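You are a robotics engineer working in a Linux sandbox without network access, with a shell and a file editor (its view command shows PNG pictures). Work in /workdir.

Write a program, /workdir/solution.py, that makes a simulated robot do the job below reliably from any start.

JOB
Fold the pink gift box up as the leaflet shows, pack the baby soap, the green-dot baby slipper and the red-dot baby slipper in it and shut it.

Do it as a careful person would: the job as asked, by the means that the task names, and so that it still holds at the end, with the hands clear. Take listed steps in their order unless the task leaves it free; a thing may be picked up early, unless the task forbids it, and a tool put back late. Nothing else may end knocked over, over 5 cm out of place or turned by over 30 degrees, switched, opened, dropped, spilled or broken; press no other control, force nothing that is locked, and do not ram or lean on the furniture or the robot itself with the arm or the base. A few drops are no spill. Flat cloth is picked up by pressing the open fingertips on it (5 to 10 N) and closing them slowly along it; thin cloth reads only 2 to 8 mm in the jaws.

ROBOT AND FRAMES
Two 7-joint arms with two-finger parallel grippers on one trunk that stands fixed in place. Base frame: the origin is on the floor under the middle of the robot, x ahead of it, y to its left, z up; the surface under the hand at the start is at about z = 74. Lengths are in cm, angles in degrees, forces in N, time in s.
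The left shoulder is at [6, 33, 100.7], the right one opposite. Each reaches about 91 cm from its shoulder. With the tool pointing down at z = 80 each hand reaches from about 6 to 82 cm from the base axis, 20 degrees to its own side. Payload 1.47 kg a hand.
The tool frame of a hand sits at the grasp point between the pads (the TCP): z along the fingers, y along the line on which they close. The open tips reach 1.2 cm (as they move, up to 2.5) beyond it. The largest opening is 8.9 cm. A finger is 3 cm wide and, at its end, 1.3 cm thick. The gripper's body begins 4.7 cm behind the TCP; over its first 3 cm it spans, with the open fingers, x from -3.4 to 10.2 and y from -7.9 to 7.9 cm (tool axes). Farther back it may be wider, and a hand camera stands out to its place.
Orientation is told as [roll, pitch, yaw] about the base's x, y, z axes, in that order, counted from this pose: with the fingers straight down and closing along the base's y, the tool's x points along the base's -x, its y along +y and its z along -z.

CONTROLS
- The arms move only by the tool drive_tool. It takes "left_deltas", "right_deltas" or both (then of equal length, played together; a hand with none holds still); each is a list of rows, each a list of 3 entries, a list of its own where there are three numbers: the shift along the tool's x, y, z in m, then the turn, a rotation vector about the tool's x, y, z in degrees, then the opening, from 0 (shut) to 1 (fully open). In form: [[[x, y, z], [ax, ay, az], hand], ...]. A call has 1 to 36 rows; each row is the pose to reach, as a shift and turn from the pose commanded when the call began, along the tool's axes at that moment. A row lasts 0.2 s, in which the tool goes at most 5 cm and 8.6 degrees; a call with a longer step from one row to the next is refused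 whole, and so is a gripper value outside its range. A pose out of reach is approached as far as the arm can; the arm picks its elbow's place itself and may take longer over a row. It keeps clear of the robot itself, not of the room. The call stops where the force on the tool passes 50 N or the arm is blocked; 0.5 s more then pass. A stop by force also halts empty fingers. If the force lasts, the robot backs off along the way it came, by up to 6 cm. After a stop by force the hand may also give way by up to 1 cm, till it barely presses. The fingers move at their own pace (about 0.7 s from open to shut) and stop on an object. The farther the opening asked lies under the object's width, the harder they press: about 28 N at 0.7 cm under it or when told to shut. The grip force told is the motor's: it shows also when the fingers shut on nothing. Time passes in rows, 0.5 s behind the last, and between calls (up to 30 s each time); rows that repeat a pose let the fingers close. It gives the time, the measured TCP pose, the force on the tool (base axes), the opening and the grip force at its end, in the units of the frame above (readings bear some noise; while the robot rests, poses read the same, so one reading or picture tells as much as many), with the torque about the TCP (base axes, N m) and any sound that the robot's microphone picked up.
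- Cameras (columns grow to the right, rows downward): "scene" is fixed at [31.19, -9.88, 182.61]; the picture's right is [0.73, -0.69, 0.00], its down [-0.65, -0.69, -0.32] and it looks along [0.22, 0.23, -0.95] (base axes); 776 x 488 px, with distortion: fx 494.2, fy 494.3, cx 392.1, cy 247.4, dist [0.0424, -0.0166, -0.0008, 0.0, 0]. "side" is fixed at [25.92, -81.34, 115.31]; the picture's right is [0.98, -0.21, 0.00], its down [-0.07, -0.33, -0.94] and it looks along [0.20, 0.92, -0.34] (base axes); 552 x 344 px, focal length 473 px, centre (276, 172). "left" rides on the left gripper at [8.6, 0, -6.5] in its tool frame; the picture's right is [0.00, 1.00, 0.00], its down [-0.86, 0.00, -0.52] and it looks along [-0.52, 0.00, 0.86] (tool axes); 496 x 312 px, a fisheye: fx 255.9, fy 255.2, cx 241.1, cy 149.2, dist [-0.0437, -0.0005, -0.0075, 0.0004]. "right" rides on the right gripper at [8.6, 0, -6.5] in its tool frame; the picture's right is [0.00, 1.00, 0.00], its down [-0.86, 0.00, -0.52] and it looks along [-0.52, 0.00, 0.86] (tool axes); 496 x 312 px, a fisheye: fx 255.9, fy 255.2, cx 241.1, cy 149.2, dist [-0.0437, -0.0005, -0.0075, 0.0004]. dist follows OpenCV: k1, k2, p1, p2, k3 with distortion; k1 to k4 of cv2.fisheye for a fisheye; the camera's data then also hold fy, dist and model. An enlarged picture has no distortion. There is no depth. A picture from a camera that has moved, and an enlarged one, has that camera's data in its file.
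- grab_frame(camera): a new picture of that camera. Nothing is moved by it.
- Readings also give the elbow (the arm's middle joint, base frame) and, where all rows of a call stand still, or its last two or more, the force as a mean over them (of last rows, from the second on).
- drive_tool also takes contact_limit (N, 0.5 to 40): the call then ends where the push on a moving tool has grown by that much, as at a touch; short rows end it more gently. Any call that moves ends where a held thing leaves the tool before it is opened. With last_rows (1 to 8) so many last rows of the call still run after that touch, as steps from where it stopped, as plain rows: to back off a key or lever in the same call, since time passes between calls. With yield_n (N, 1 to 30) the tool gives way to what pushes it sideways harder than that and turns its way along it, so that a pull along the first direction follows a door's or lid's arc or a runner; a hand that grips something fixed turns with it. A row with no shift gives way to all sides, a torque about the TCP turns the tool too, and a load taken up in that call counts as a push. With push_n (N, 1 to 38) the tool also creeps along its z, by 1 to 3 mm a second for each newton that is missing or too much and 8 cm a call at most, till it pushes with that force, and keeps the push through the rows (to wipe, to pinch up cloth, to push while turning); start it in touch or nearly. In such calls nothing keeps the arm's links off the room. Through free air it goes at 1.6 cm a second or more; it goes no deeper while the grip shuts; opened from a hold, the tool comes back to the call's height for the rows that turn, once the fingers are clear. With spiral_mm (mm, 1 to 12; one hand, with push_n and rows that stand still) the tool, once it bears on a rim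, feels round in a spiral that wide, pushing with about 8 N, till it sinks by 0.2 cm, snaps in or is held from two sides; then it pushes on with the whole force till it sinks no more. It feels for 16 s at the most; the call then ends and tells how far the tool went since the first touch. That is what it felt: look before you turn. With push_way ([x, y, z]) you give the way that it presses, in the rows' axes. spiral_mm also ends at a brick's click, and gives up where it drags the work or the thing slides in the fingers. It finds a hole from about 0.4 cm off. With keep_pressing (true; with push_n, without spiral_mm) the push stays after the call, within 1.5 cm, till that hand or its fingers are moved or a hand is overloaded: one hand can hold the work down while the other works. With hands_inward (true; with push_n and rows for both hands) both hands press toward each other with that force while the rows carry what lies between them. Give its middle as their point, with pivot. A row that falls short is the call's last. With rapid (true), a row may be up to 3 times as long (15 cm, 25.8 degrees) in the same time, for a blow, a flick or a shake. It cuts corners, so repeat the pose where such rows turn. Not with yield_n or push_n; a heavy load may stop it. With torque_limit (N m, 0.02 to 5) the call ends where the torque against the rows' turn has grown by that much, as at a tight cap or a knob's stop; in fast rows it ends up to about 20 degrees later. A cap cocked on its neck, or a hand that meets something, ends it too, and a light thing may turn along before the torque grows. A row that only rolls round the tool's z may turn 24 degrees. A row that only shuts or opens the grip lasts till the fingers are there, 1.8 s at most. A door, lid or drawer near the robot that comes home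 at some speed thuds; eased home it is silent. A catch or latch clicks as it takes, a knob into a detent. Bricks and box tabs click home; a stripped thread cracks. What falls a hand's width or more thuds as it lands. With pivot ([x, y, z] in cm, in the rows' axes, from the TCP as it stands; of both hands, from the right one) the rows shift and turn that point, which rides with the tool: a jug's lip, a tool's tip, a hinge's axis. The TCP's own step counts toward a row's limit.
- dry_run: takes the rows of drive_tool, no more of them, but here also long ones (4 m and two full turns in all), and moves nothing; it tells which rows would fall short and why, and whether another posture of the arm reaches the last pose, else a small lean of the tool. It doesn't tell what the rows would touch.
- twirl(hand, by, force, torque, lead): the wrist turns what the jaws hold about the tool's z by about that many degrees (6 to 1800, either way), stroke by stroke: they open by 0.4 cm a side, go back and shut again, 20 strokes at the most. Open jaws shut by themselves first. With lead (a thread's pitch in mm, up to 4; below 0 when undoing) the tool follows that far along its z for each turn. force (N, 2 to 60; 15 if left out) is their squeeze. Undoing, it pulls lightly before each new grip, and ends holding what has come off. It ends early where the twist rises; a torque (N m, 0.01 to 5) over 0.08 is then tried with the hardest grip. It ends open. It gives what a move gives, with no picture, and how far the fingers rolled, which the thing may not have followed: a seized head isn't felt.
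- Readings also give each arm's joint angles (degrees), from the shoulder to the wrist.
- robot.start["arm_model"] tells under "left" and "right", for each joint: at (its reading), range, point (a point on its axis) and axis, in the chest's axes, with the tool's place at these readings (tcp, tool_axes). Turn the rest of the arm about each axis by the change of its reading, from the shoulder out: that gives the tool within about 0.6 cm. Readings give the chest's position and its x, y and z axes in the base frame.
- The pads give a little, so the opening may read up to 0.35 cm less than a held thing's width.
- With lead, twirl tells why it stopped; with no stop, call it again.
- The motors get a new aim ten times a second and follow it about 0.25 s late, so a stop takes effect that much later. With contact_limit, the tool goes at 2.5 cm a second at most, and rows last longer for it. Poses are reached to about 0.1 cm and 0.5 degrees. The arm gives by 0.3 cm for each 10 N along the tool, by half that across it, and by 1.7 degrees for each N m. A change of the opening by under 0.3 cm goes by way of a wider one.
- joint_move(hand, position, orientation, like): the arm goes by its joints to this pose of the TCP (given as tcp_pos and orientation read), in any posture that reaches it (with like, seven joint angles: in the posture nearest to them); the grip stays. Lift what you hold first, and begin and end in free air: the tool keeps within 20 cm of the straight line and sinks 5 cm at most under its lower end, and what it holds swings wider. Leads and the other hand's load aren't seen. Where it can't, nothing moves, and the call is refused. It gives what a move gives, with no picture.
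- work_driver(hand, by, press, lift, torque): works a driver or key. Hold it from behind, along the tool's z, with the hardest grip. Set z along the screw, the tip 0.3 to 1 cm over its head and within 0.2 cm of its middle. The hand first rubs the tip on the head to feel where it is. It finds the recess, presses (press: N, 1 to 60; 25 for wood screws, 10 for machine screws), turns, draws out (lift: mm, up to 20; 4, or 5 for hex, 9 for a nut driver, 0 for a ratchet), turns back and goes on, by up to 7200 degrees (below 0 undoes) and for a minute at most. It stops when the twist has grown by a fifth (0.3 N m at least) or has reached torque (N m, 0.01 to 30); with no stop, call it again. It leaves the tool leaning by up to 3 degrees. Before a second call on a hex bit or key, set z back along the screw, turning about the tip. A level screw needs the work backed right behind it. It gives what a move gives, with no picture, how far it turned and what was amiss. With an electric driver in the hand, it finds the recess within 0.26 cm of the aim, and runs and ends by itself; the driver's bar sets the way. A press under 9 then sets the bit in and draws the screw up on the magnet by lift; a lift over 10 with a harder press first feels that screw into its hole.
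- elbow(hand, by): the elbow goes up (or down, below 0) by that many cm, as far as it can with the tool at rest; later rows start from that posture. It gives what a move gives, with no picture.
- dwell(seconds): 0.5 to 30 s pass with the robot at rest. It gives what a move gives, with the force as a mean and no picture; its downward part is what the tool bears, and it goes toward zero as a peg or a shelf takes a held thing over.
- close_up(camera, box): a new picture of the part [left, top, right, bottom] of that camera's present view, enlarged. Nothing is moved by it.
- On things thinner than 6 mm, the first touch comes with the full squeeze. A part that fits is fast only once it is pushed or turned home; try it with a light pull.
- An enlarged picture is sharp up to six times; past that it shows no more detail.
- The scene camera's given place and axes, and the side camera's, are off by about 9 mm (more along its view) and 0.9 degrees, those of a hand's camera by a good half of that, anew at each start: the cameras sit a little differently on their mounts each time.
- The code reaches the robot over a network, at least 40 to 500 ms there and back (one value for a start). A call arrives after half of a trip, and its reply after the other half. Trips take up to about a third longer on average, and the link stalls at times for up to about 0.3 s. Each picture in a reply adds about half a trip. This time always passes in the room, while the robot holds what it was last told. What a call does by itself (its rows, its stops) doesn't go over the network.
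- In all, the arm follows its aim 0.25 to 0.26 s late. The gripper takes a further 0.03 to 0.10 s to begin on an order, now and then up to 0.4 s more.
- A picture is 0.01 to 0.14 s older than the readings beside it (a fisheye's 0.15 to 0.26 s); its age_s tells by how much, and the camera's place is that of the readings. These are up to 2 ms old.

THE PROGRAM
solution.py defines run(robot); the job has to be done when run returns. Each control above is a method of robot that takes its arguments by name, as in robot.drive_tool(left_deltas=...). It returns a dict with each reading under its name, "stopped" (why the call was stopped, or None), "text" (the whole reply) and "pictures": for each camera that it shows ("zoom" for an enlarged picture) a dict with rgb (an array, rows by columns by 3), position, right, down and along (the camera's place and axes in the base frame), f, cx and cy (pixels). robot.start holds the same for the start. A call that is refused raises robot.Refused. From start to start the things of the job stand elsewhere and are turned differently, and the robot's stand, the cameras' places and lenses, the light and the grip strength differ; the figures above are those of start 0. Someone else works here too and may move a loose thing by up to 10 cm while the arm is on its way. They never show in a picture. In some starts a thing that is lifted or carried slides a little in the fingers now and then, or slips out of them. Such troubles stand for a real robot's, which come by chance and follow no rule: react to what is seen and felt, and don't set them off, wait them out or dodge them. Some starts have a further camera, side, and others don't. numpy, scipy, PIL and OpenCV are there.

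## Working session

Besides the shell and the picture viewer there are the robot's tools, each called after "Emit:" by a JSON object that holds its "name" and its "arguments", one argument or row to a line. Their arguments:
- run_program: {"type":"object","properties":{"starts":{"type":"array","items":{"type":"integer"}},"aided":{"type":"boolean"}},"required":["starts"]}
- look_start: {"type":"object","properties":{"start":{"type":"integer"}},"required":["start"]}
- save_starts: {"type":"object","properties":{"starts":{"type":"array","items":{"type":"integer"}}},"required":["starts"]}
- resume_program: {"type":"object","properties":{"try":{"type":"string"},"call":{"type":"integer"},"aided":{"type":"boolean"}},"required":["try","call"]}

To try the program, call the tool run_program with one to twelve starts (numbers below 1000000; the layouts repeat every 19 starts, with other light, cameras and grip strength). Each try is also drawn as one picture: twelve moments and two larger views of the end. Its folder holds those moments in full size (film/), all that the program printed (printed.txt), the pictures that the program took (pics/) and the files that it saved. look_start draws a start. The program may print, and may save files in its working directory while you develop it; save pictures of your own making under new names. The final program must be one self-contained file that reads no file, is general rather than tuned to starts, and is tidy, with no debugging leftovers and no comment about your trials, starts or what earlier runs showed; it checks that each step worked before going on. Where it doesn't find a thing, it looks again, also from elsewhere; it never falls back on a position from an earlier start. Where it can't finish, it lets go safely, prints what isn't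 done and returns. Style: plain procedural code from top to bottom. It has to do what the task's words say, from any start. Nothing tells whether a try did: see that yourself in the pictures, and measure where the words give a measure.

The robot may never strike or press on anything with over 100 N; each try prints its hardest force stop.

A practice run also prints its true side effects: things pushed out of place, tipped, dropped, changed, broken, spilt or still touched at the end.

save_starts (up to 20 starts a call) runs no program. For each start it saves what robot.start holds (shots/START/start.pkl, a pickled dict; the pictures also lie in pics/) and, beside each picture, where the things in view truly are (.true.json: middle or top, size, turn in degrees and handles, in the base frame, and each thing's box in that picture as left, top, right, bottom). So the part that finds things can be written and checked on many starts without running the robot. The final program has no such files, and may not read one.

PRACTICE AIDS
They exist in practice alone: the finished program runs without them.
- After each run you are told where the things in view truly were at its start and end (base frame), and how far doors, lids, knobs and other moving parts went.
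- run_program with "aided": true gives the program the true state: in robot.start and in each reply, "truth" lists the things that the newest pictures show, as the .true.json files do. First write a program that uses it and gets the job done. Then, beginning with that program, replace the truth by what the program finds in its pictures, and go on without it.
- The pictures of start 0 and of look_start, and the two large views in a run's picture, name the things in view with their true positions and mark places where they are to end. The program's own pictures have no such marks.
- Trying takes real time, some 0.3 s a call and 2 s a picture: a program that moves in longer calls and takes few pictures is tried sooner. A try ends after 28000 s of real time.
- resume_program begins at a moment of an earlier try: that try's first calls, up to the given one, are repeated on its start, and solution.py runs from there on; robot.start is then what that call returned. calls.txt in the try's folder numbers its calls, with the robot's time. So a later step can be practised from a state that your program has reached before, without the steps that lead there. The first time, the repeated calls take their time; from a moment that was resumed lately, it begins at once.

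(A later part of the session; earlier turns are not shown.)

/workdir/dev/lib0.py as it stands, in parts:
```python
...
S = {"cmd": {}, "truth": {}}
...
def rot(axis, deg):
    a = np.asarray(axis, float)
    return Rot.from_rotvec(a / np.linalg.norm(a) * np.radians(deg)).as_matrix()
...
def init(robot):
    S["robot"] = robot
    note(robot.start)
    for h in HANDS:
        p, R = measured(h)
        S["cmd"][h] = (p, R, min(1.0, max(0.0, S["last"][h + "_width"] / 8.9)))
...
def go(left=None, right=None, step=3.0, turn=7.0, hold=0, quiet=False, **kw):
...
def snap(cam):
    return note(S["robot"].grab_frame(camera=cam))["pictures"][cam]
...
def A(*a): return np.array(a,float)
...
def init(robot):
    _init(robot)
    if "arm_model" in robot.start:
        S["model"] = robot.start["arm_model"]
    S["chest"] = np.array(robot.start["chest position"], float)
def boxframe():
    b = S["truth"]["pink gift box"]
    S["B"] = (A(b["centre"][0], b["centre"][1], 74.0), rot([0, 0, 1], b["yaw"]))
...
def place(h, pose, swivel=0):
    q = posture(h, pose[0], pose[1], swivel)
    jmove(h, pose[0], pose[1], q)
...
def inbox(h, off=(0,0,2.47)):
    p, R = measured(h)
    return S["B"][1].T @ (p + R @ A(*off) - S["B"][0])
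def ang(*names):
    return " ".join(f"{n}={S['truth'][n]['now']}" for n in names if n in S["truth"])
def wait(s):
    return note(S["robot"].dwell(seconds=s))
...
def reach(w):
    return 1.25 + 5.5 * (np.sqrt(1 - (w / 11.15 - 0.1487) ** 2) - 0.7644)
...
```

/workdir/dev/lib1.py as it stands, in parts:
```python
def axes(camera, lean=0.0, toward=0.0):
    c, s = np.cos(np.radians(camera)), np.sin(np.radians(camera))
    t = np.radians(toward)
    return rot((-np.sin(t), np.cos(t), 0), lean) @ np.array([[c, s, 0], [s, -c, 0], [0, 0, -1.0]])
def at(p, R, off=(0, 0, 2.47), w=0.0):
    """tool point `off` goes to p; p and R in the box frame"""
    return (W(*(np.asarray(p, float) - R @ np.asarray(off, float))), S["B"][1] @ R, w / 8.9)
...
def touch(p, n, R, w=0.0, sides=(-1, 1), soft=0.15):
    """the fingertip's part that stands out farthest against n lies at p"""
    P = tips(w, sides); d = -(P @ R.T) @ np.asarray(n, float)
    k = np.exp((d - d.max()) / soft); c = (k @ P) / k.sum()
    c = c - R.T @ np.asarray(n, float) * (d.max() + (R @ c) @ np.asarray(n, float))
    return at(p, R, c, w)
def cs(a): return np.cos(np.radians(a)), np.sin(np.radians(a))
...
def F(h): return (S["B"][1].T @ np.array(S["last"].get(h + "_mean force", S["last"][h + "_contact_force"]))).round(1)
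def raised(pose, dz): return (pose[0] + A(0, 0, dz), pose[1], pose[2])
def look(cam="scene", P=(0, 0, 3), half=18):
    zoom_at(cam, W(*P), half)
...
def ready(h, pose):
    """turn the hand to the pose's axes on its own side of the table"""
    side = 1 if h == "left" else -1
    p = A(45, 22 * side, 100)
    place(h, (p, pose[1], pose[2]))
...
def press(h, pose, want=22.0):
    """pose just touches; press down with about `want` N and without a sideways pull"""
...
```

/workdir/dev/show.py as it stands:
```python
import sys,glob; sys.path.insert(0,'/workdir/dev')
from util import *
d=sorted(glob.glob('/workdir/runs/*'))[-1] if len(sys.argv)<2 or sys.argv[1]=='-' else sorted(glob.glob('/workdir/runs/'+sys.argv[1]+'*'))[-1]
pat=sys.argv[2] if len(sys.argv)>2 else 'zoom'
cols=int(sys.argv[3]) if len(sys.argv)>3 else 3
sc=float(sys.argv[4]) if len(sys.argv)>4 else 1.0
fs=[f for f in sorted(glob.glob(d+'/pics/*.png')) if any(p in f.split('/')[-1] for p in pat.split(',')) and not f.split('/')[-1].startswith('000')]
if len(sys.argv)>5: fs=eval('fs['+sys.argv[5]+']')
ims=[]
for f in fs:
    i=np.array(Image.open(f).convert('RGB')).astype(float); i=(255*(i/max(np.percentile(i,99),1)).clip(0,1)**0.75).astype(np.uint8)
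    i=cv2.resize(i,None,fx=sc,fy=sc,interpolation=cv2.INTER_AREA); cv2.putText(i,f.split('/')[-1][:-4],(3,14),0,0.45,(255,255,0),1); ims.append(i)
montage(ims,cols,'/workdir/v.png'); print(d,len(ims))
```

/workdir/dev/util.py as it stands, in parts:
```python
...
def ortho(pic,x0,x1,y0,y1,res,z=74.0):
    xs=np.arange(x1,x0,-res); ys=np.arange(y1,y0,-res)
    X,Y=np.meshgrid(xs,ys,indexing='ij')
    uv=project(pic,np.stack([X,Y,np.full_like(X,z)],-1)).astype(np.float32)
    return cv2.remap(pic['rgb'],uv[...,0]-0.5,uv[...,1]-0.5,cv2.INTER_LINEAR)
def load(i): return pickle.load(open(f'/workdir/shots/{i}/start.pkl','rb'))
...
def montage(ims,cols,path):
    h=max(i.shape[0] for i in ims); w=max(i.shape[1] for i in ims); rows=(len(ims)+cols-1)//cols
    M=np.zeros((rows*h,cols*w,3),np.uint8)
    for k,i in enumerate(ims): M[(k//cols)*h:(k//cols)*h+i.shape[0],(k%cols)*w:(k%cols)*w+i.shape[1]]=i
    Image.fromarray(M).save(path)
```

Emit:
{"name": "run_program", "arguments": {
  "starts": [10],
  "aided": true
}}

```text
start 10: the program ran to its end; ended at 39 s after 23 calls; force stops 0; side effects: gift is still touched; gift front is still touched; gift left side is still touched; picture: runs/021_start10/film.png
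truly, at the start (base frame, cm): pink gift box middle [45.3, 6.1, 74.1], turned -95.0 degrees; baby soap middle [54.7, 40.9, 75.2], turned -145.0 degrees; pink gift box inside top [45.7, 6.1, 74.3], turned -95.0 degrees; green-dot baby slipper middle [39.3, 36.2, 75.6], turned -107.0 degrees; red-dot baby slipper middle [48.8, -22.9, 75.6], turned -85.0 degrees; pink gift box left inner wall middle [47.1, 26.7, 74.1], turned to 0.0 degrees (shut 90.0, open 0.0); pink gift box right outer wall middle [44.1, -7.7, 74.1], turned to 0.0 degrees (shut 90.0, open 0.0); pink gift box right wall top middle [43.7, -11.1, 74.1], turned to 0.0 degrees (shut 90.0, open 0.0); pink gift box left wall top middle [46.8, 23.3, 74.1], turned to 0.0 degrees (shut 90.0, open 0.0); pink gift box right inner wall middle [43.5, -14.4, 74.1], turned to 0.0 degrees (shut 90.0, open 0.0); pink gift box right back ear middle [53.1, -7.9, 74.1], turned to 0.0 degrees (shut 90.0, open 0.0); pink gift box left front ear middle [37.4, 20.1, 74.1], turned to -0.0 degrees (shut 90.0, open 0.0); pink gift box left outer wall middle [46.5, 20.0, 74.1], turned to 0.0 degrees (shut 90.0, open 0.0); pink gift box right front ear middle [35.1, -6.2, 74.1], turned to -0.0 degrees (shut 90.0, open 0.0); pink gift box back wall middle [54.5, 5.3, 74.1], turned to -0.0 degrees (shut 90.0, open 0.0); pink gift box right lid wing middle [62.5, -7.4, 74.1], turned to 0.0 degrees (shut 90.0, open 0.0)
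truly, at the end (base frame, cm): pink gift box middle [45.5, 6.1, 74.1], turned -95.0 degrees; baby soap middle [54.7, 40.9, 75.2], turned -145.0 degrees; pink gift box inside top [45.9, 6.1, 74.3], turned -95.0 degrees; green-dot baby slipper middle [39.3, 36.2, 75.6], turned -107.0 degrees; red-dot baby slipper middle [48.8, -22.9, 75.6], turned -85.0 degrees; pink gift box front wall middle [36.3, 6.9, 74.5], turned to 6.8 degrees (shut 90.0, open 0.0); pink gift box left outer wall middle [46.7, 19.9, 74.1], turned to 0.0 degrees (shut 90.0, open 0.0); pink gift box back wall middle [54.6, 5.3, 74.1], turned to 0.0 degrees (shut 90.0, open 0.0); pink gift box left back ear middle [55.7, 18.5, 74.1], turned to 0.0 degrees (shut 90.0, open 0.0); pink gift box left wall top middle [47.0, 23.3, 74.2], turned to -0.0 degrees (shut 90.0, open 0.0); pink gift box left front ear middle [37.6, 20.1, 74.5], turned to 0.0 degrees (shut 90.0, open 0.0); pink gift box left inner wall middle [47.3, 26.6, 74.2], turned to -0.0 degrees (shut 90.0, open 0.0); pink gift box right front ear middle [35.3, -6.3, 74.5], turned to -0.0 degrees (shut 90.0, open 0.0); pink gift box lid middle [63.6, 4.5, 74.2], turned to -0.0 degrees (shut 90.0, open 0.0); pink gift box left lid wing middle [64.8, 16.4, 74.2], turned to 0.0 degrees (shut 90.0, open 0.0); pink gift box right outer wall middle [44.3, -7.8, 74.2], turned to 0.0 degrees (shut 90.0, open 0.0)
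truly, parts that move: pink gift box left inner wall turns from 90 (shut) to 0 (open) degrees: 0 at the start, 0 to 0 on the way, -0 at the end; pink gift box right outer wall turns from 90 (shut) to 0 (open) degrees: 0 at the start, 0 to 0 on the way, 0 at the end; pink gift box right wall top turns from 90 (shut) to 0 (open) degrees: 0 at the start, 0 to 0 on the way, 0 at the end; pink gift box left wall top turns from 90 (shut) to 0 (open) degrees: 0 at the start, 0 to 0 on the way, -0 at the end; pink gift box right inner wall turns from 90 (shut) to 0 (open) degrees: 0 at the start, 0 to 0 on the way, 0 at the end; pink gift box right back ear turns from 90 (shut) to 0 (open) degrees: 0 at the start, 0 to 0 on the way, 0 at the end; pink gift box left front ear turns from 90 (shut) to 0 (open) degrees: -0 at the start, -0 to -0 on the way, 0 at the end; pink gift box left outer wall turns from 90 (shut) to 0 (open) degrees: 0 at the start, 0 to 0 on the way, 0 at the end
  press left [ 0.3 -1.1 18.7] d [-0.49  0.09 -1.02] moved [-0.02 -0.16  0.02]
down [ -2.46 -13.41   0.35] [0.1 0.  1.4] [-0.  -1.2 18.4] front wall=0.0
pre [ -2.41 -12.47   0.36] [ 1.4 -5.6  4.5] [-0.5 -0.4 18.3] front wall=0.0
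4 [ -2.45 -12.48   0.53] [ 3.5 -6.3  5.1] [-0.6  0.1 18. ] front wall=1.6
8 [ -2.45 -12.47   0.69] [ 0.9 -6.6  3.6] [-0.3  0.5 18. ] front wall=3.3
11 [ -2.48 -12.46   0.82] [ 0.4 -6.2  3.1] [-0.8  0.4 17.9] front wall=4.5
14 [ -2.53 -12.47   0.96] [ 2.4 -7.8  5.3] [-0.3  0.7 18.1] front wall=5.1
17 [ -2.54 -12.46   1.11] [ 0.3 -7.   2.4] [-0.4  0.7 17.9] front wall=6.1
20 [ -2.54 -12.44   1.22] [ 0.1 -7.1  2.6] [-0.4  0.4 17.7] front wall=6.8
```

```bash
cd /workdir; python3 dev/show.py - zoom 4 0.6
```

```text
/workdir/runs/021_start10 8
```

View /workdir/v.png

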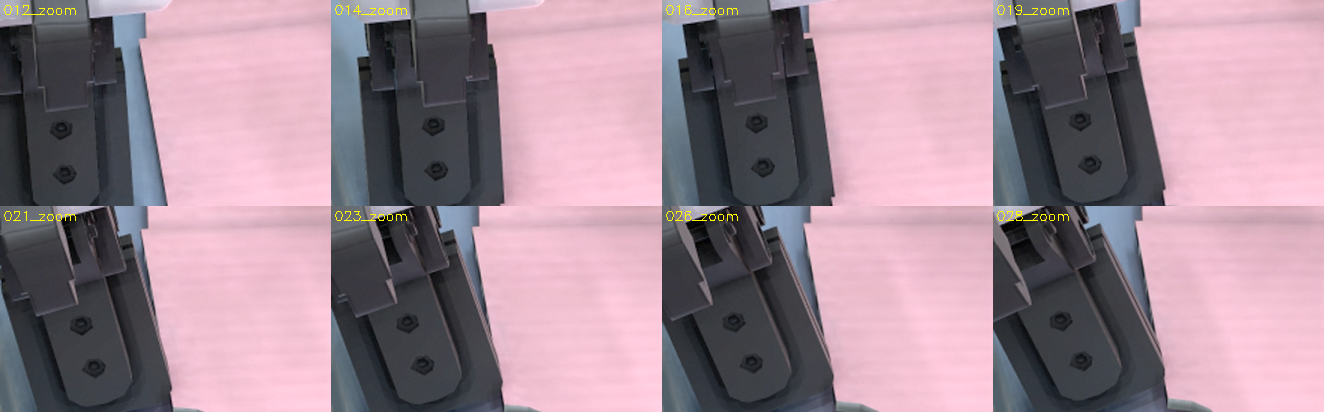

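```bash
cd /workdir; python3 -c "
import sys; sys.path.insert(0,'dev')
from util import *
ims=[]
for i in (17,7,12,13,1,11):
    s=load(i)
    o=ortho(s['pictures']['scene'],-10,45,-45,45,0.18).astype(float)
    o=(255*(o/200).clip(0,1)**0.6).astype(np.uint8)
    cv2.putText(o,str(i),(3,20),0,0.7,(255,255,0),2)
    for x in range(0,45,5): cv2.line(o,(240,int((45-x)/0.18)),(260 if x%10==0 else 250,int((45-x)/0.18)),(255,255,0),1); cv2.putText(o,str(x),(262,int((45-x)/0.18)+4),0,0.35,(255,255,0),1)
    ims.append(o)
s=load(17); o=s['pictures']['side']['rgb'].astype(float); ims.append((255*(o/200).clip(0,1)**0.6).astype(np.uint8))
o=s['pictures']['right']['rgb'].astype(float); ims.append((255*(o/200).clip(0,1)**0.6).astype(np.uint8))
o=np.array(Image.open('runs/021_start10/pics/000_side.png').convert('RGB')).astype(float); ims.append((255*(o/200).clip(0,1)**0.6).astype(np.uint8))
montage(ims,3,'v.png')
"
```

```text
(no output)
```

View /workdir/v.png

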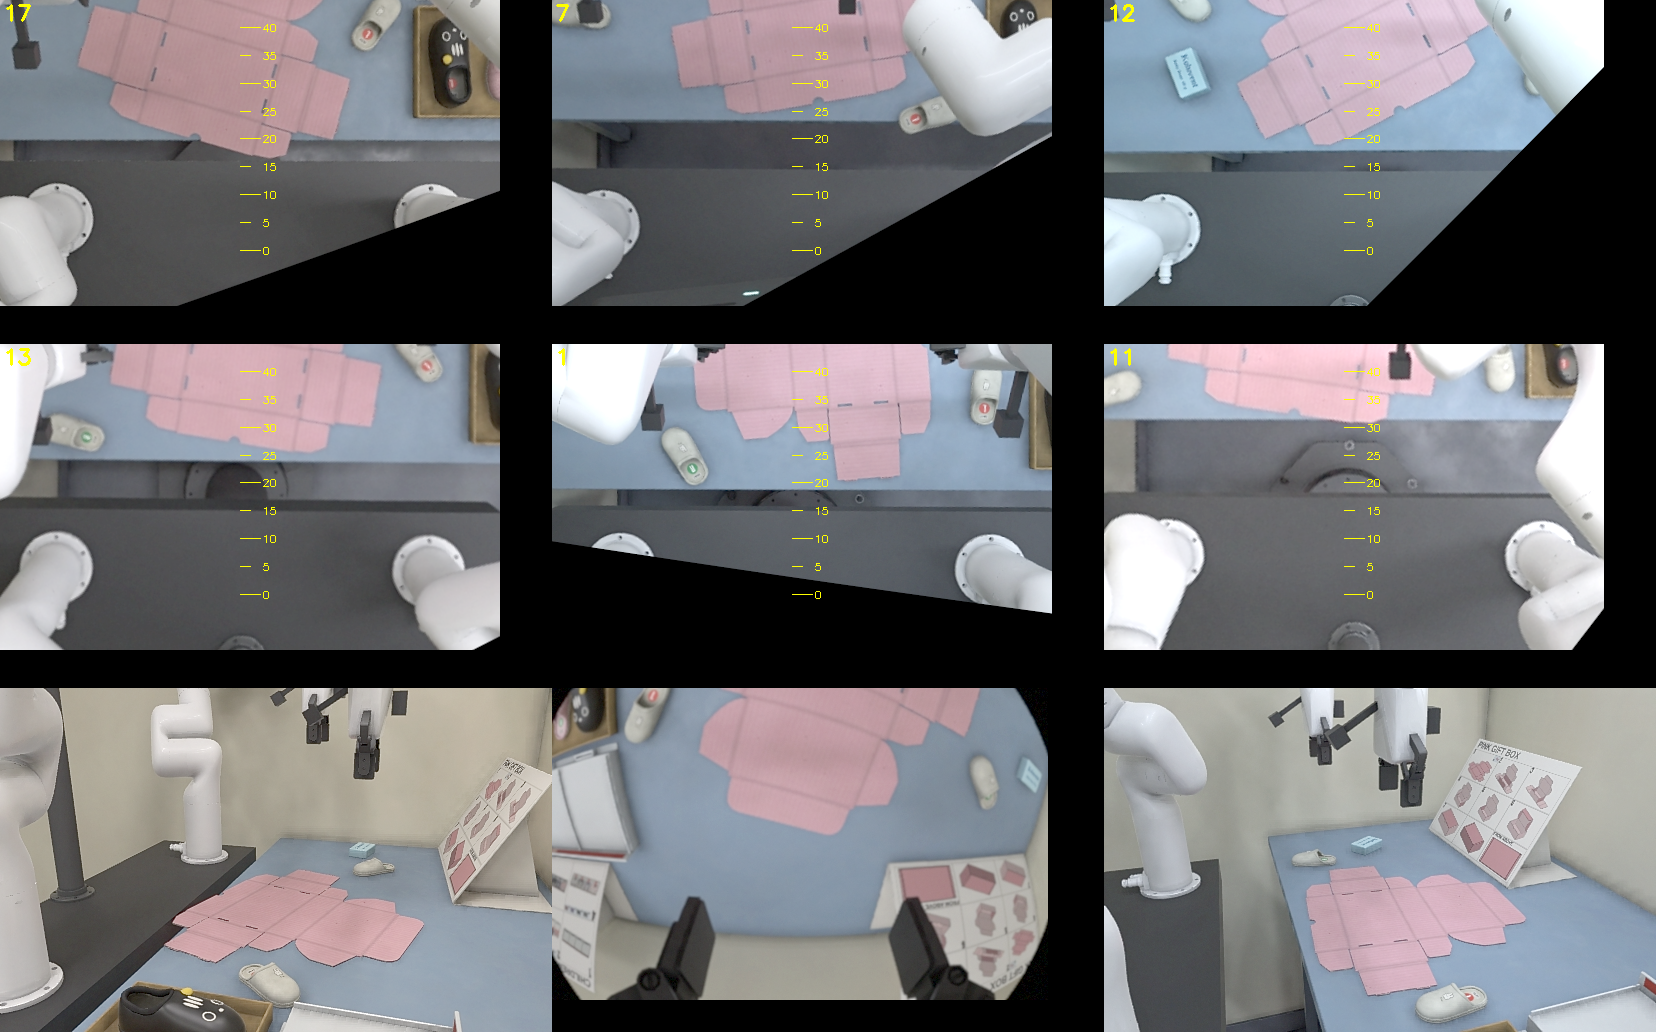

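```bash
cd /workdir/dev; cat > e1.py <<'EOF'
def run(robot):
    init(robot); boxframe()
    X = 4.0
    hold = touch((X-0.5, 2.5, 0.28), (0,0,1), axes(-20, 50, 160))
    def lift(lean, phi, rho, x=X, z=0.0):
        R = axes(0, lean, -90)
        c, s = cs(phi)
        return at((x, -6.15 - rho * c, rho * s + z), R, (0, 4.45, reach(8.9)), 8.9)
    ready('right', lift(2,0,6)); ready('left', hold)
    go(left=raised(hold,8), right=raised(lift(2, 0, 9), 8), quiet=True)
    press('left', hold, 25)
    def log(tag):
        p=inbox('right',(0,4.45,reach(8.9))); look('side',(X,-10,1),5); print(tag,p,F('right'),F('left'),ang('front wall'),S['last']['right_width'])
    pre = 0.7
    go(right=[lift(2.5,0,7,z=1),lift(2.5,0,7,z=-0.1)], step=2, hold=3,quiet=True); log('down')
    go(right=[lift(2.5,0,6.05-pre,z=-0.1)], step=2, hold=3,quiet=True); log('pre')
    for a in (5,10,15,20,26,32):
        go(right=[lift(2.5+b*0.8,b,6.05-pre) for b in (a-2.5,a)], hold=3,quiet=True); log(a)
EOF
cat lib0.py lib1.py e1.py > ../solution.py
```

```text
(no output)
```

Emit:
{"name": "run_program", "arguments": {
  "starts": [10],
  "aided": true
}}

```text
start 10: the program ran to its end; ended at 44 s after 23 calls; force stops 0; side effects: gift is still touched; picture: runs/022_start10/film.png
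truly, at the start (base frame, cm): pink gift box middle [45.3, 6.1, 74.1], turned -95.0 degrees; baby soap middle [54.7, 40.9, 75.2], turned -145.0 degrees; pink gift box inside top [45.7, 6.1, 74.3], turned -95.0 degrees; green-dot baby slipper middle [39.3, 36.2, 75.6], turned -107.0 degrees; red-dot baby slipper middle [48.8, -22.9, 75.6], turned -85.0 degrees; pink gift box left inner wall middle [47.1, 26.7, 74.1], turned to 0.0 degrees (shut 90.0, open 0.0); pink gift box right outer wall middle [44.1, -7.7, 74.1], turned to 0.0 degrees (shut 90.0, open 0.0); pink gift box right wall top middle [43.7, -11.1, 74.1], turned to 0.0 degrees (shut 90.0, open 0.0); pink gift box left wall top middle [46.8, 23.3, 74.1], turned to 0.0 degrees (shut 90.0, open 0.0); pink gift box right inner wall middle [43.5, -14.4, 74.1], turned to 0.0 degrees (shut 90.0, open 0.0); pink gift box right back ear middle [53.1, -7.9, 74.1], turned to 0.0 degrees (shut 90.0, open 0.0); pink gift box left front ear middle [37.4, 20.1, 74.1], turned to -0.0 degrees (shut 90.0, open 0.0); pink gift box left outer wall middle [46.5, 20.0, 74.1], turned to 0.0 degrees (shut 90.0, open 0.0); pink gift box right front ear middle [35.1, -6.2, 74.1], turned to -0.0 degrees (shut 90.0, open 0.0); pink gift box back wall middle [54.5, 5.3, 74.1], turned to -0.0 degrees (shut 90.0, open 0.0); pink gift box right lid wing middle [62.5, -7.4, 74.1], turned to 0.0 degrees (shut 90.0, open 0.0)
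truly, at the end (base frame, cm): pink gift box middle [45.7, 6.1, 74.1], turned -95.0 degrees; baby soap middle [54.7, 40.9, 75.2], turned -145.0 degrees; pink gift box inside top [46.1, 6.1, 74.3], turned -95.0 degrees; green-dot baby slipper middle [39.3, 36.2, 75.6], turned -107.0 degrees; red-dot baby slipper middle [48.8, -22.9, 75.6], turned -85.0 degrees; pink gift box front wall middle [36.6, 6.8, 74.1], turned to 0.0 degrees (shut 90.0, open 0.0); pink gift box back wall middle [54.9, 5.3, 74.1], turned to 0.0 degrees (shut 90.0, open 0.0); pink gift box right front ear middle [35.6, -6.4, 74.2], turned to 0.0 degrees (shut 90.0, open 0.0); pink gift box right outer wall middle [44.6, -7.8, 74.2], turned to 0.2 degrees (shut 90.0, open 0.0); pink gift box right back ear middle [53.7, -7.8, 74.2], turned to 0.0 degrees (shut 90.0, open 0.0); pink gift box right wall top middle [44.3, -11.1, 74.2], turned to -0.0 degrees (shut 90.0, open 0.0); pink gift box lid middle [63.9, 4.6, 74.2], turned to -0.0 degrees (shut 90.0, open 0.0); pink gift box left outer wall middle [46.8, 19.9, 74.2], turned to 0.0 degrees (shut 90.0, open 0.0); pink gift box left back ear middle [55.8, 18.5, 74.2], turned to 0.0 degrees (shut 90.0, open 0.0); pink gift box right inner wall middle [44.0, -14.5, 74.2], turned to -0.0 degrees (shut 90.0, open 0.0); pink gift box left front ear middle [37.7, 20.0, 74.2], turned to 0.0 degrees (shut 90.0, open 0.0)
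truly, parts that move: pink gift box left inner wall turns from 90 (shut) to 0 (open) degrees: 0 at the start, 0 to 0 on the way, 0 at the end; pink gift box right outer wall turns from 90 (shut) to 0 (open) degrees: 0 at the start, 0 to 0.2 on the way, 0.2 at the end; pink gift box right wall top turns from 90 (shut) to 0 (open) degrees: 0 at the start, 0 to 0 on the way, -0 at the end; pink gift box left wall top turns from 90 (shut) to 0 (open) degrees: 0 at the start, 0 to 0 on the way, 0 at the end; pink gift box right inner wall turns from 90 (shut) to 0 (open) degrees: 0 at the start, 0 to 0 on the way, -0 at the end; pink gift box right back ear turns from 90 (shut) to 0 (open) degrees: 0 at the start, 0 to 0 on the way, 0 at the end; pink gift box left front ear turns from 90 (shut) to 0 (open) degrees: -0 at the start, -0 to -0 on the way, 0 at the end; pink gift box left outer wall turns from 90 (shut) to 0 (open) degrees: 0 at the start, 0 to 0 on the way, 0 at the end
  press left [-0.8 -3.  22.9] d [-0.41  0.2  -1.2 ] moved [-0.06 -0.13  0.03]
down [  3.89 -13.18   0.03] [ 1.  -0.3  2.6] [-0.6 -2.5 23.2] front wall=0.0 8.89
pre [  3.98 -12.08  -0.01] [ 2.1 -8.9  6.7] [-0.3 -1.1 22.6] front wall=-0.0 8.94
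5 [  3.99 -11.96   0.26] [ 0.6 -7.2 -0.2] [-0.1 -0.5 21.9] front wall=2.4 8.86
10 [  3.98 -11.89   0.79] [ 0.5 -7.2 -1. ] [-0.4 -0.4 21.8] front wall=7.1 8.93
15 [  3.99 -11.83   1.16] [-0.6 -7.  -2.2] [ 1.   1.4 21.1] front wall=10.3 8.93
20 [  4.03 -11.64   1.55] [-0.5 -7.6 -2.5] [ 1.8  2.6 20.7] front wall=13.5 8.93
26 [  4.13 -10.93   2.29] [ 0.1 -0.1 -0.2] [ 1.2  2.4 20.4] front wall=0.0 8.9
32 [  4.01 -10.74   2.92] [-0.   0.2 -0.1] [ 1.1  2.7 20.9] front wall=0.0 8.9
```

```bash
cd /workdir/dev; python3 - <<'EOF'
s=open('e1.py').read()
i=s.index("    go(right=[lift(2.5,0,7,z=1)")
s=s[:i]+'''    go(right=[lift(2.5,0,7,z=1),lift(2.5,0,7,z=-0.1)], step=2, hold=1,quiet=True)
    go(right=[lift(2.5,0,6.05-pre,z=-0.1)]*3+[lift(2.5+b*0.6,b,6.05-pre) for b in np.arange(6,55,6)], hold=1,quiet=True); log('up')
    go(right=lift(35,40,8), hold=1,quiet=True); log('off')
'''
open('e1.py','w').write(s)
EOF
cat lib0.py lib1.py e1.py > ../solution.py
```

```text
(no output)
```

Emit:
{"name": "run_program", "arguments": {
  "starts": [10],
  "aided": true
}}

```text
start 10: the program ran to its end; ended at 31 s after 12 calls; force stops 1, the hardest at 50 N; side effects: gift is still touched; picture: runs/023_start10/film.png
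truly, at the start (base frame, cm): pink gift box middle [45.3, 6.1, 74.1], turned -95.0 degrees; baby soap middle [54.7, 40.9, 75.2], turned -145.0 degrees; pink gift box inside top [45.7, 6.1, 74.3], turned -95.0 degrees; green-dot baby slipper middle [39.3, 36.2, 75.6], turned -107.0 degrees; red-dot baby slipper middle [48.8, -22.9, 75.6], turned -85.0 degrees; pink gift box left inner wall middle [47.1, 26.7, 74.1], turned to 0.0 degrees (shut 90.0, open 0.0); pink gift box right outer wall middle [44.1, -7.7, 74.1], turned to 0.0 degrees (shut 90.0, open 0.0); pink gift box right wall top middle [43.7, -11.1, 74.1], turned to 0.0 degrees (shut 90.0, open 0.0); pink gift box left wall top middle [46.8, 23.3, 74.1], turned to 0.0 degrees (shut 90.0, open 0.0); pink gift box right inner wall middle [43.5, -14.4, 74.1], turned to 0.0 degrees (shut 90.0, open 0.0); pink gift box right back ear middle [53.1, -7.9, 74.1], turned to 0.0 degrees (shut 90.0, open 0.0); pink gift box left front ear middle [37.4, 20.1, 74.1], turned to -0.0 degrees (shut 90.0, open 0.0); pink gift box left outer wall middle [46.5, 20.0, 74.1], turned to 0.0 degrees (shut 90.0, open 0.0); pink gift box right front ear middle [35.1, -6.2, 74.1], turned to -0.0 degrees (shut 90.0, open 0.0); pink gift box back wall middle [54.5, 5.3, 74.1], turned to -0.0 degrees (shut 90.0, open 0.0); pink gift box right lid wing middle [62.5, -7.4, 74.1], turned to 0.0 degrees (shut 90.0, open 0.0)
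truly, at the end (base frame, cm): pink gift box middle [45.5, 6.1, 74.1], turned -95.0 degrees; baby soap middle [54.7, 40.9, 75.2], turned -145.0 degrees; pink gift box inside top [45.9, 6.0, 74.3], turned -95.0 degrees; green-dot baby slipper middle [39.3, 36.2, 75.6], turned -107.0 degrees; red-dot baby slipper middle [48.8, -22.9, 75.6], turned -85.0 degrees; pink gift box back wall middle [54.6, 5.3, 74.1], turned to 0.0 degrees (shut 90.0, open 0.0); pink gift box front wall middle [36.3, 6.8, 74.2], turned to 0.0 degrees (shut 90.0, open 0.0); pink gift box right outer wall middle [44.3, -7.8, 74.2], turned to 0.0 degrees (shut 90.0, open 0.0); pink gift box right front ear middle [35.3, -6.4, 74.2], turned to 0.0 degrees (shut 90.0, open 0.0); pink gift box right back ear middle [53.4, -7.9, 74.2], turned to 0.1 degrees (shut 90.0, open 0.0); pink gift box right wall top middle [44.0, -11.2, 74.2], turned to -0.0 degrees (shut 90.0, open 0.0); pink gift box lid middle [63.6, 4.6, 74.1], turned to -0.0 degrees (shut 90.0, open 0.0); pink gift box left outer wall middle [46.6, 19.9, 74.2], turned to 0.2 degrees (shut 90.0, open 0.0); pink gift box left back ear middle [55.6, 18.5, 74.2], turned to 0.0 degrees (shut 90.0, open 0.0); pink gift box right inner wall middle [43.8, -14.5, 74.2], turned to -0.0 degrees (shut 90.0, open 0.0); pink gift box right lid wing middle [62.8, -7.4, 74.2], turned to 0.0 degrees (shut 90.0, open 0.0)
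truly, parts that move: pink gift box left inner wall turns from 90 (shut) to 0 (open) degrees: 0 at the start, 0 to 0 on the way, 0 at the end; pink gift box right outer wall turns from 90 (shut) to 0 (open) degrees: 0 at the start, 0 to 0 on the way, 0 at the end; pink gift box right wall top turns from 90 (shut) to 0 (open) degrees: 0 at the start, 0 to 0 on the way, -0 at the end; pink gift box left wall top turns from 90 (shut) to 0 (open) degrees: 0 at the start, 0 to 0 on the way, 0 at the end; pink gift box right inner wall turns from 90 (shut) to 0 (open) degrees: 0 at the start, 0 to 0 on the way, -0 at the end; pink gift box right back ear turns from 90 (shut) to 0 (open) degrees: 0 at the start, 0 to 0.1 on the way, 0.1 at the end; pink gift box left front ear turns from 90 (shut) to 0 (open) degrees: -0 at the start, -0 to -0 on the way, 0 at the end; pink gift box left outer wall turns from 90 (shut) to 0 (open) degrees: 0 at the start, 0 to 0.2 on the way, 0.2 at the end
  press left [-0.7 -2.4 23.5] d [-0.3   0.16 -1.22] moved [-0.05 -0.13  0.03]
  t=26.8 right p=[37.26  2.84 75.43] err=[-1.37  0.17 -6.45] ang=32.7 F=[-0.3 -0.6  0.5] w=8.89 stop=stopped in row 3 (left hand): the force on the tool passed its limit at 50 N (the readings are from after the stop); the commanded pose is now the measured one
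up [  3.96 -12.12   0.03] [ 0.6 -0.2  0.5] [0.3 0.5 1.6] front wall=0.0 8.89
off [  3.98 -12.46   5.15] [0.4 0.2 0.3] [ 0.7 -0.   1.4] front wall=0.0 8.89
```

```bash
cd /workdir/dev; python3 - <<'EOF'
s=open('e1.py').read()
i=s.index("    go(right=[lift(2.5,0,7,z=1)")
s=s[:i]+'''    go(right=[lift(2.5,0,6.8,z=1),lift(2.5,0,6.8,z=-0.05)], step=1, hold=1,quiet=True)
    go(right=[lift(2.5,0,r,z=-0.05) for r in np.linspace(6.6,6.05-pre,7)]+[lift(2.5,0,6.05-pre,z=-0.05)]+[lift(2.5+b*0.6,b,6.05-pre) for b in [2]+list(np.arange(6,55,5))], hold=1,quiet=True); log('up')
    go(right=lift(35,40,8), hold=1,quiet=True); log('off')
'''
s=s.replace("press('left', hold, 25)","press('left', hold, 22)")
open('e1.py','w').write(s)
EOF
cat lib0.py lib1.py e1.py > ../solution.py
```

```text
(no output)
```

Emit:
{"name": "run_program", "arguments": {
  "starts": [10],
  "aided": true
}}

```text
start 10: the program ran to its end; ended at 34 s after 12 calls; force stops 0; side effects: gift is still touched; picture: runs/024_start10/film.png
truly, at the start (base frame, cm): pink gift box middle [45.3, 6.1, 74.1], turned -95.0 degrees; baby soap middle [54.7, 40.9, 75.2], turned -145.0 degrees; pink gift box inside top [45.7, 6.1, 74.3], turned -95.0 degrees; green-dot baby slipper middle [39.3, 36.2, 75.6], turned -107.0 degrees; red-dot baby slipper middle [48.8, -22.9, 75.6], turned -85.0 degrees; pink gift box left inner wall middle [47.1, 26.7, 74.1], turned to 0.0 degrees (shut 90.0, open 0.0); pink gift box right outer wall middle [44.1, -7.7, 74.1], turned to 0.0 degrees (shut 90.0, open 0.0); pink gift box right wall top middle [43.7, -11.1, 74.1], turned to 0.0 degrees (shut 90.0, open 0.0); pink gift box left wall top middle [46.8, 23.3, 74.1], turned to 0.0 degrees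 (shut 90.0, open 0.0); pink gift box right inner wall middle [43.5, -14.4, 74.1], turned to 0.0 degrees (shut 90.0, open 0.0); pink gift box right back ear middle [53.1, -7.9, 74.1], turned to 0.0 degrees (shut 90.0, open 0.0); pink gift box left front ear middle [37.4, 20.1, 74.1], turned to -0.0 degrees (shut 90.0, open 0.0); pink gift box left outer wall middle [46.5, 20.0, 74.1], turned to 0.0 degrees (shut 90.0, open 0.0); pink gift box right front ear middle [35.1, -6.2, 74.1], turned to -0.0 degrees (shut 90.0, open 0.0); pink gift box back wall middle [54.5, 5.3, 74.1], turned to -0.0 degrees (shut 90.0, open 0.0); pink gift box right lid wing middle [62.5, -7.4, 74.1], turned to 0.0 degrees (shut 90.0, open 0.0)
truly, at the end (base frame, cm): pink gift box middle [45.6, 6.1, 74.1], turned -95.0 degrees; baby soap middle [54.7, 40.9, 75.2], turned -145.0 degrees; pink gift box inside top [46.0, 6.1, 74.3], turned -95.0 degrees; green-dot baby slipper middle [39.3, 36.2, 75.6], turned -107.0 degrees; red-dot baby slipper middle [48.8, -22.9, 75.6], turned -85.0 degrees; pink gift box back wall middle [54.8, 5.4, 74.1], turned to 0.0 degrees (shut 90.0, open 0.0); pink gift box front wall middle [36.4, 6.9, 74.1], turned to 0.0 degrees (shut 90.0, open 0.0); pink gift box right outer wall middle [44.5, -7.7, 74.2], turned to 0.1 degrees (shut 90.0, open 0.0); pink gift box right back ear middle [53.6, -7.8, 74.2], turned to 0.1 degrees (shut 90.0, open 0.0); pink gift box right front ear middle [35.5, -6.3, 74.2], turned to 0.0 degrees (shut 90.0, open 0.0); pink gift box right wall top middle [44.2, -11.1, 74.2], turned to -0.0 degrees (shut 90.0, open 0.0); pink gift box lid middle [63.8, 4.7, 74.2], turned to -0.0 degrees (shut 90.0, open 0.0); pink gift box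 left outer wall middle [46.7, 20.0, 74.2], turned to 0.1 degrees (shut 90.0, open 0.0); pink gift box left back ear middle [55.7, 18.6, 74.2], turned to 0.0 degrees (shut 90.0, open 0.0); pink gift box right inner wall middle [44.0, -14.4, 74.2], turned to -0.0 degrees (shut 90.0, open 0.0); pink gift box right lid wing middle [62.9, -7.2, 74.2], turned to 0.0 degrees (shut 90.0, open 0.0)
truly, parts that move: pink gift box left inner wall turns from 90 (shut) to 0 (open) degrees: 0 at the start, 0 to 0 on the way, 0 at the end; pink gift box right outer wall turns from 90 (shut) to 0 (open) degrees: 0 at the start, 0 to 0.1 on the way, 0.1 at the end; pink gift box right wall top turns from 90 (shut) to 0 (open) degrees: 0 at the start, 0 to 0 on the way, -0 at the end; pink gift box left wall top turns from 90 (shut) to 0 (open) degrees: 0 at the start, 0 to 0 on the way, 0 at the end; pink gift box right inner wall turns from 90 (shut) to 0 (open) degrees: 0 at the start, 0 to 0 on the way, -0 at the end; pink gift box right back ear turns from 90 (shut) to 0 (open) degrees: 0 at the start, 0 to 0.1 on the way, 0.1 at the end; pink gift box left front ear turns from 90 (shut) to 0 (open) degrees: -0 at the start, -0 to -0 on the way, -0 at the end; pink gift box left outer wall turns from 90 (shut) to 0 (open) degrees: 0 at the start, 0 to 0.1 on the way, 0.1 at the end
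  press left [ 1.6  0.5 18.2] d [-0.42  0.24 -0.97] moved [-0.03 -0.14  0.04]
up [ 4.1  -9.52  4.19] [ 0.6 -1.3 -0.2] [ 2.4  3.6 17.8] front wall=0.0 8.89
off [  3.97 -12.2    5.18] [-0.7  0.5 -0.2] [ 1.9  3.6 17.6] front wall=0.0 8.89
```

```bash
cd /workdir/dev; python3 - <<'EOF'
s=open('e1.py').read()
i=s.index("    pre = 0.7")
s=s[:i]+'''    def log(tag):
        p=inbox('right',(0,4.45,reach(8.9))); snap('side'); a=S['truth']['front wall']['now']
        print(tag,S['last']['time'],p,F('right'),F('left'),a,'overlap',round(6.05*cs(a)[1]+0.28-p[2],2), inbox('left'))
    for pre,top in ((0.8,12),(1.4,12),(1.4,50)):
        go(right=[lift(2.5,0,6.8,z=1),lift(2.5,0,6.8,z=-0.05)], step=1, hold=1,quiet=True)
        go(right=[lift(2.5,0,r,z=-0.05) for r in np.arange(6.6,6.05-pre,-0.2)]+[lift(2.5,0,6.05-pre,z=-0.05)], hold=3,quiet=True); log('pre')
        go(right=[lift(2.5,b,6.05-pre,z=pre*cs(b)[1]*0) for b in np.arange(2.5,top*1.3,2.5)], hold=2,quiet=True); log('up')
        if top<20:
            for i in range(2): wait(2); log('wait')
        go(right=lift(2.5,top,8), step=0.6,hold=1,quiet=True); log('off')
'''
s=s.replace("press('left', hold, 22)","press('left', hold, 28)")
open('e1.py','w').write(s)
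EOF
cat lib0.py lib1.py e1.py > ../solution.py
```

```text
(no output)
```

Emit:
{"name": "run_program", "arguments": {
  "starts": [10],
  "aided": true
}}

```text
start 10: the program ran to its end; ended at 77 s after 36 calls; force stops 1, the hardest at 50 N; side effects: gift is still touched; picture: runs/025_start10/film.png
truly, at the start (base frame, cm): pink gift box middle [45.3, 6.1, 74.1], turned -95.0 degrees; baby soap middle [54.7, 40.9, 75.2], turned -145.0 degrees; pink gift box inside top [45.7, 6.1, 74.3], turned -95.0 degrees; green-dot baby slipper middle [39.3, 36.2, 75.6], turned -107.0 degrees; red-dot baby slipper middle [48.8, -22.9, 75.6], turned -85.0 degrees; pink gift box left inner wall middle [47.1, 26.7, 74.1], turned to 0.0 degrees (shut 90.0, open 0.0); pink gift box right outer wall middle [44.1, -7.7, 74.1], turned to 0.0 degrees (shut 90.0, open 0.0); pink gift box right wall top middle [43.7, -11.1, 74.1], turned to 0.0 degrees (shut 90.0, open 0.0); pink gift box left wall top middle [46.8, 23.3, 74.1], turned to 0.0 degrees (shut 90.0, open 0.0); pink gift box right inner wall middle [43.5, -14.4, 74.1], turned to 0.0 degrees (shut 90.0, open 0.0); pink gift box right back ear middle [53.1, -7.9, 74.1], turned to 0.0 degrees (shut 90.0, open 0.0); pink gift box left front ear middle [37.4, 20.1, 74.1], turned to -0.0 degrees (shut 90.0, open 0.0); pink gift box left outer wall middle [46.5, 20.0, 74.1], turned to 0.0 degrees (shut 90.0, open 0.0); pink gift box right front ear middle [35.1, -6.2, 74.1], turned to -0.0 degrees (shut 90.0, open 0.0); pink gift box back wall middle [54.5, 5.3, 74.1], turned to -0.0 degrees (shut 90.0, open 0.0); pink gift box right lid wing middle [62.5, -7.4, 74.1], turned to 0.0 degrees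 (shut 90.0, open 0.0)
truly, at the end (base frame, cm): pink gift box middle [46.1, 6.0, 74.1], turned -94.0 degrees; baby soap middle [54.7, 40.9, 75.2], turned -145.0 degrees; pink gift box inside top [46.5, 6.0, 74.3], turned -94.0 degrees; green-dot baby slipper middle [39.3, 36.2, 75.6], turned -107.0 degrees; red-dot baby slipper middle [48.8, -22.9, 75.6], turned -85.0 degrees; pink gift box back wall middle [55.3, 5.4, 74.2], turned to 0.1 degrees (shut 90.0, open 0.0); pink gift box front wall middle [37.0, 6.7, 74.6], turned to 8.7 degrees (shut 90.0, open 0.0); pink gift box right front ear middle [36.1, -6.5, 74.6], turned to 0.0 degrees (shut 90.0, open 0.0); pink gift box right outer wall middle [45.1, -7.8, 74.2], turned to 0.4 degrees (shut 90.0, open 0.0); pink gift box right back ear middle [54.2, -7.8, 74.2], turned to 0.1 degrees (shut 90.0, open 0.0); pink gift box right wall top middle [44.9, -11.2, 74.2], turned to -0.0 degrees (shut 90.0, open 0.0); pink gift box lid middle [64.3, 4.7, 74.2], turned to -0.1 degrees (shut 90.0, open 0.0); pink gift box left outer wall middle [47.1, 19.9, 74.2], turned to 0.3 degrees (shut 90.0, open 0.0); pink gift box left back ear middle [56.1, 18.6, 74.2], turned to 0.0 degrees (shut 90.0, open 0.0); pink gift box right inner wall middle [44.6, -14.5, 74.2], turned to -0.0 degrees (shut 90.0, open 0.0); pink gift box left front ear middle [38.1, 19.9, 74.6], turned to 0.0 degrees (shut 90.0, open 0.0)
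truly, parts that move: pink gift box left inner wall turns from 90 (shut) to 0 (open) degrees: 0 at the start, 0 to 0 on the way, 0 at the end; pink gift box right outer wall turns from 90 (shut) to 0 (open) degrees: 0 at the start, 0 to 0.5 on the way, 0.4 at the end; pink gift box right wall top turns from 90 (shut) to 0 (open) degrees: 0 at the start, 0 to 0 on the way, -0 at the end; pink gift box left wall top turns from 90 (shut) to 0 (open) degrees: 0 at the start, 0 to 0 on the way, 0 at the end; pink gift box right inner wall turns from 90 (shut) to 0 (open) degrees: 0 at the start, 0 to 0 on the way, -0 at the end; pink gift box right back ear turns from 90 (shut) to 0 (open) degrees: 0 at the start, 0 to 0.1 on the way, 0.1 at the end; pink gift box left front ear turns from 90 (shut) to 0 (open) degrees: -0 at the start, -0 to -0 on the way, 0 at the end; pink gift box left outer wall turns from 90 (shut) to 0 (open) degrees: 0 at the start, 0 to 0.3 on the way, 0.3 at the end
  press left [-0.1 -2.1 24.8] d [-0.31  0.19 -1.32] moved [ 0.08 -0.13  0.03]
pre 29.1 [  4.01 -12.08   0.02] [  1.2 -10.8   3.4] [ 0.6 -0.3 24.3] 0.0 overlap 0.26 [4.59 2.3  1.37]
up 32.3 [  4.04 -11.93   1.05] [-0.7 -6.6 -2.5] [-0.1 -0.3 25.7] 9.8 overlap 0.26 [4.58 2.36 1.36]
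wait 35.8 [  4.04 -11.92   1.05] [-0.6 -6.5 -2.2] [ 0.3 -0.  26. ] 9.8 overlap 0.26 [4.58 2.37 1.36]
wait 39.5 [  4.05 -11.91   1.05] [-0.5 -6.5 -2. ] [ 0.3  0.2 25.9] 9.8 overlap 0.26 [4.58 2.38 1.36]
off 42.3 [  3.98 -13.91   1.67] [ 0.  -0.1  0. ] [-0.2  0.4 26.1] 0.0 overlap -1.39 [4.58 2.38 1.36]
pre 48.6 [  3.95 -11.75   0.03] [  1.5 -14.    5.4] [ 0.4  3.  24.6] 0.0 overlap 0.25 [4.54 2.57 1.36]
up 51.8 [  4.06 -11.59   0.94] [ -1.  -12.4  -0.7] [ 1.3  4.1 23.5] 8.7 overlap 0.25 [4.54 2.67 1.37]
wait 55.4 [  4.07 -11.58   0.94] [ -0.6 -12.2  -0.8] [ 1.1  4.5 23.6] 8.7 overlap 0.25 [4.54 2.68 1.37]
wait 58.9 [  4.08 -11.55   0.94] [ -0.4 -11.8  -1. ] [ 1.3  4.7 23.6] 8.7 overlap 0.25 [4.54 2.69 1.37]
off 61.8 [  4.   -13.96   1.8 ] [-0.3 -0.4  0.6] [ 0.7  5.4 23.7] 0.0 overlap -1.52 [4.54 2.7  1.37]
pre 68.0 [  3.94 -11.64   0.02] [  0.7 -12.    4.9] [ 1.   4.7 23.4] -0.0 overlap 0.26 [4.54 2.69 1.37]
  t=73.4 right p=[39.07  2.64 78.51] err=[-1.99  0.18 -1.04] ang=1.4 F=[ 0.8 -0.6  0.1] w=8.84 stop=stopped in row 20 (left hand): the force on the tool passed its limit at 50 N (the readings are from after the stop); the commanded pose is now the measured one
up 73.4 [  4.03 -10.33   3.19] [0.5 0.8 0.1] [-0.1  0.8  1.1] 8.7 overlap -1.99 [4.49 2.82 1.45]
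off 76.4 [  4.01 -11.46   6.12] [-0.3 -0.5 -0.3] [-0.3 -0.5  0.3] 8.7 overlap -4.93 [4.52 2.8  1.44]
```

```bash
cd /workdir/dev; cat > e1.py <<'EOF'
import re
def dryway(h, poses):
    p0, R0, _ = S["cmd"][h]
    rows=[[(R0.T @ (p - p0) / 100).tolist(), np.degrees(Rot.from_matrix(R0.T @ R).as_rotvec()).tolist(), float(o)] for p,R,o in poses]
    t=S["robot"].dry_run(**{h + "_deltas": rows})['text']
    m=re.search(r"short: row (\d+)",t)
    return (int(m.group(1))-1 if m else None), t
def run(robot):
    init(robot); S["B"]=(A(45,14,86),rot([0,0,1],-90))
    RP=axes(180,90,0)
    place('right',at((22,0,8),RP))
    for cam,w,name in ((0,0,'+x'),(180,0,'-x'),(90,0,'y'),(90,8.9,'y open'),(45,0,'diag+'),(135,0,'diag-')):
        go(right=at((22,0,8),RP),quiet=True)
        pose=at((0,0,0),axes(cam),w=w)
        if S['cmd']['left'][1][0,0]!=pose[1][0,0]: place('left',pose)
        go(left=pose,hold=4,quiet=True)
        out=[]
        for z in (0,2,4,6,8,10,12,14,16,18,21,24,28):
            xs=np.r_[20,np.arange(17.5,0,-0.5)]
            k,t=dryway('right',[at((x,0,z),RP) for x in xs])
            out.append((z,None if k is None else xs[k], '' if 'other arm' in t else '?'))
        print(name,' '.join(f"{z}:{x}{q}" for z,x,q in out))
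EOF
cat lib0.py lib1.py e1.py > ../solution.py
```

```text
(no output)
```

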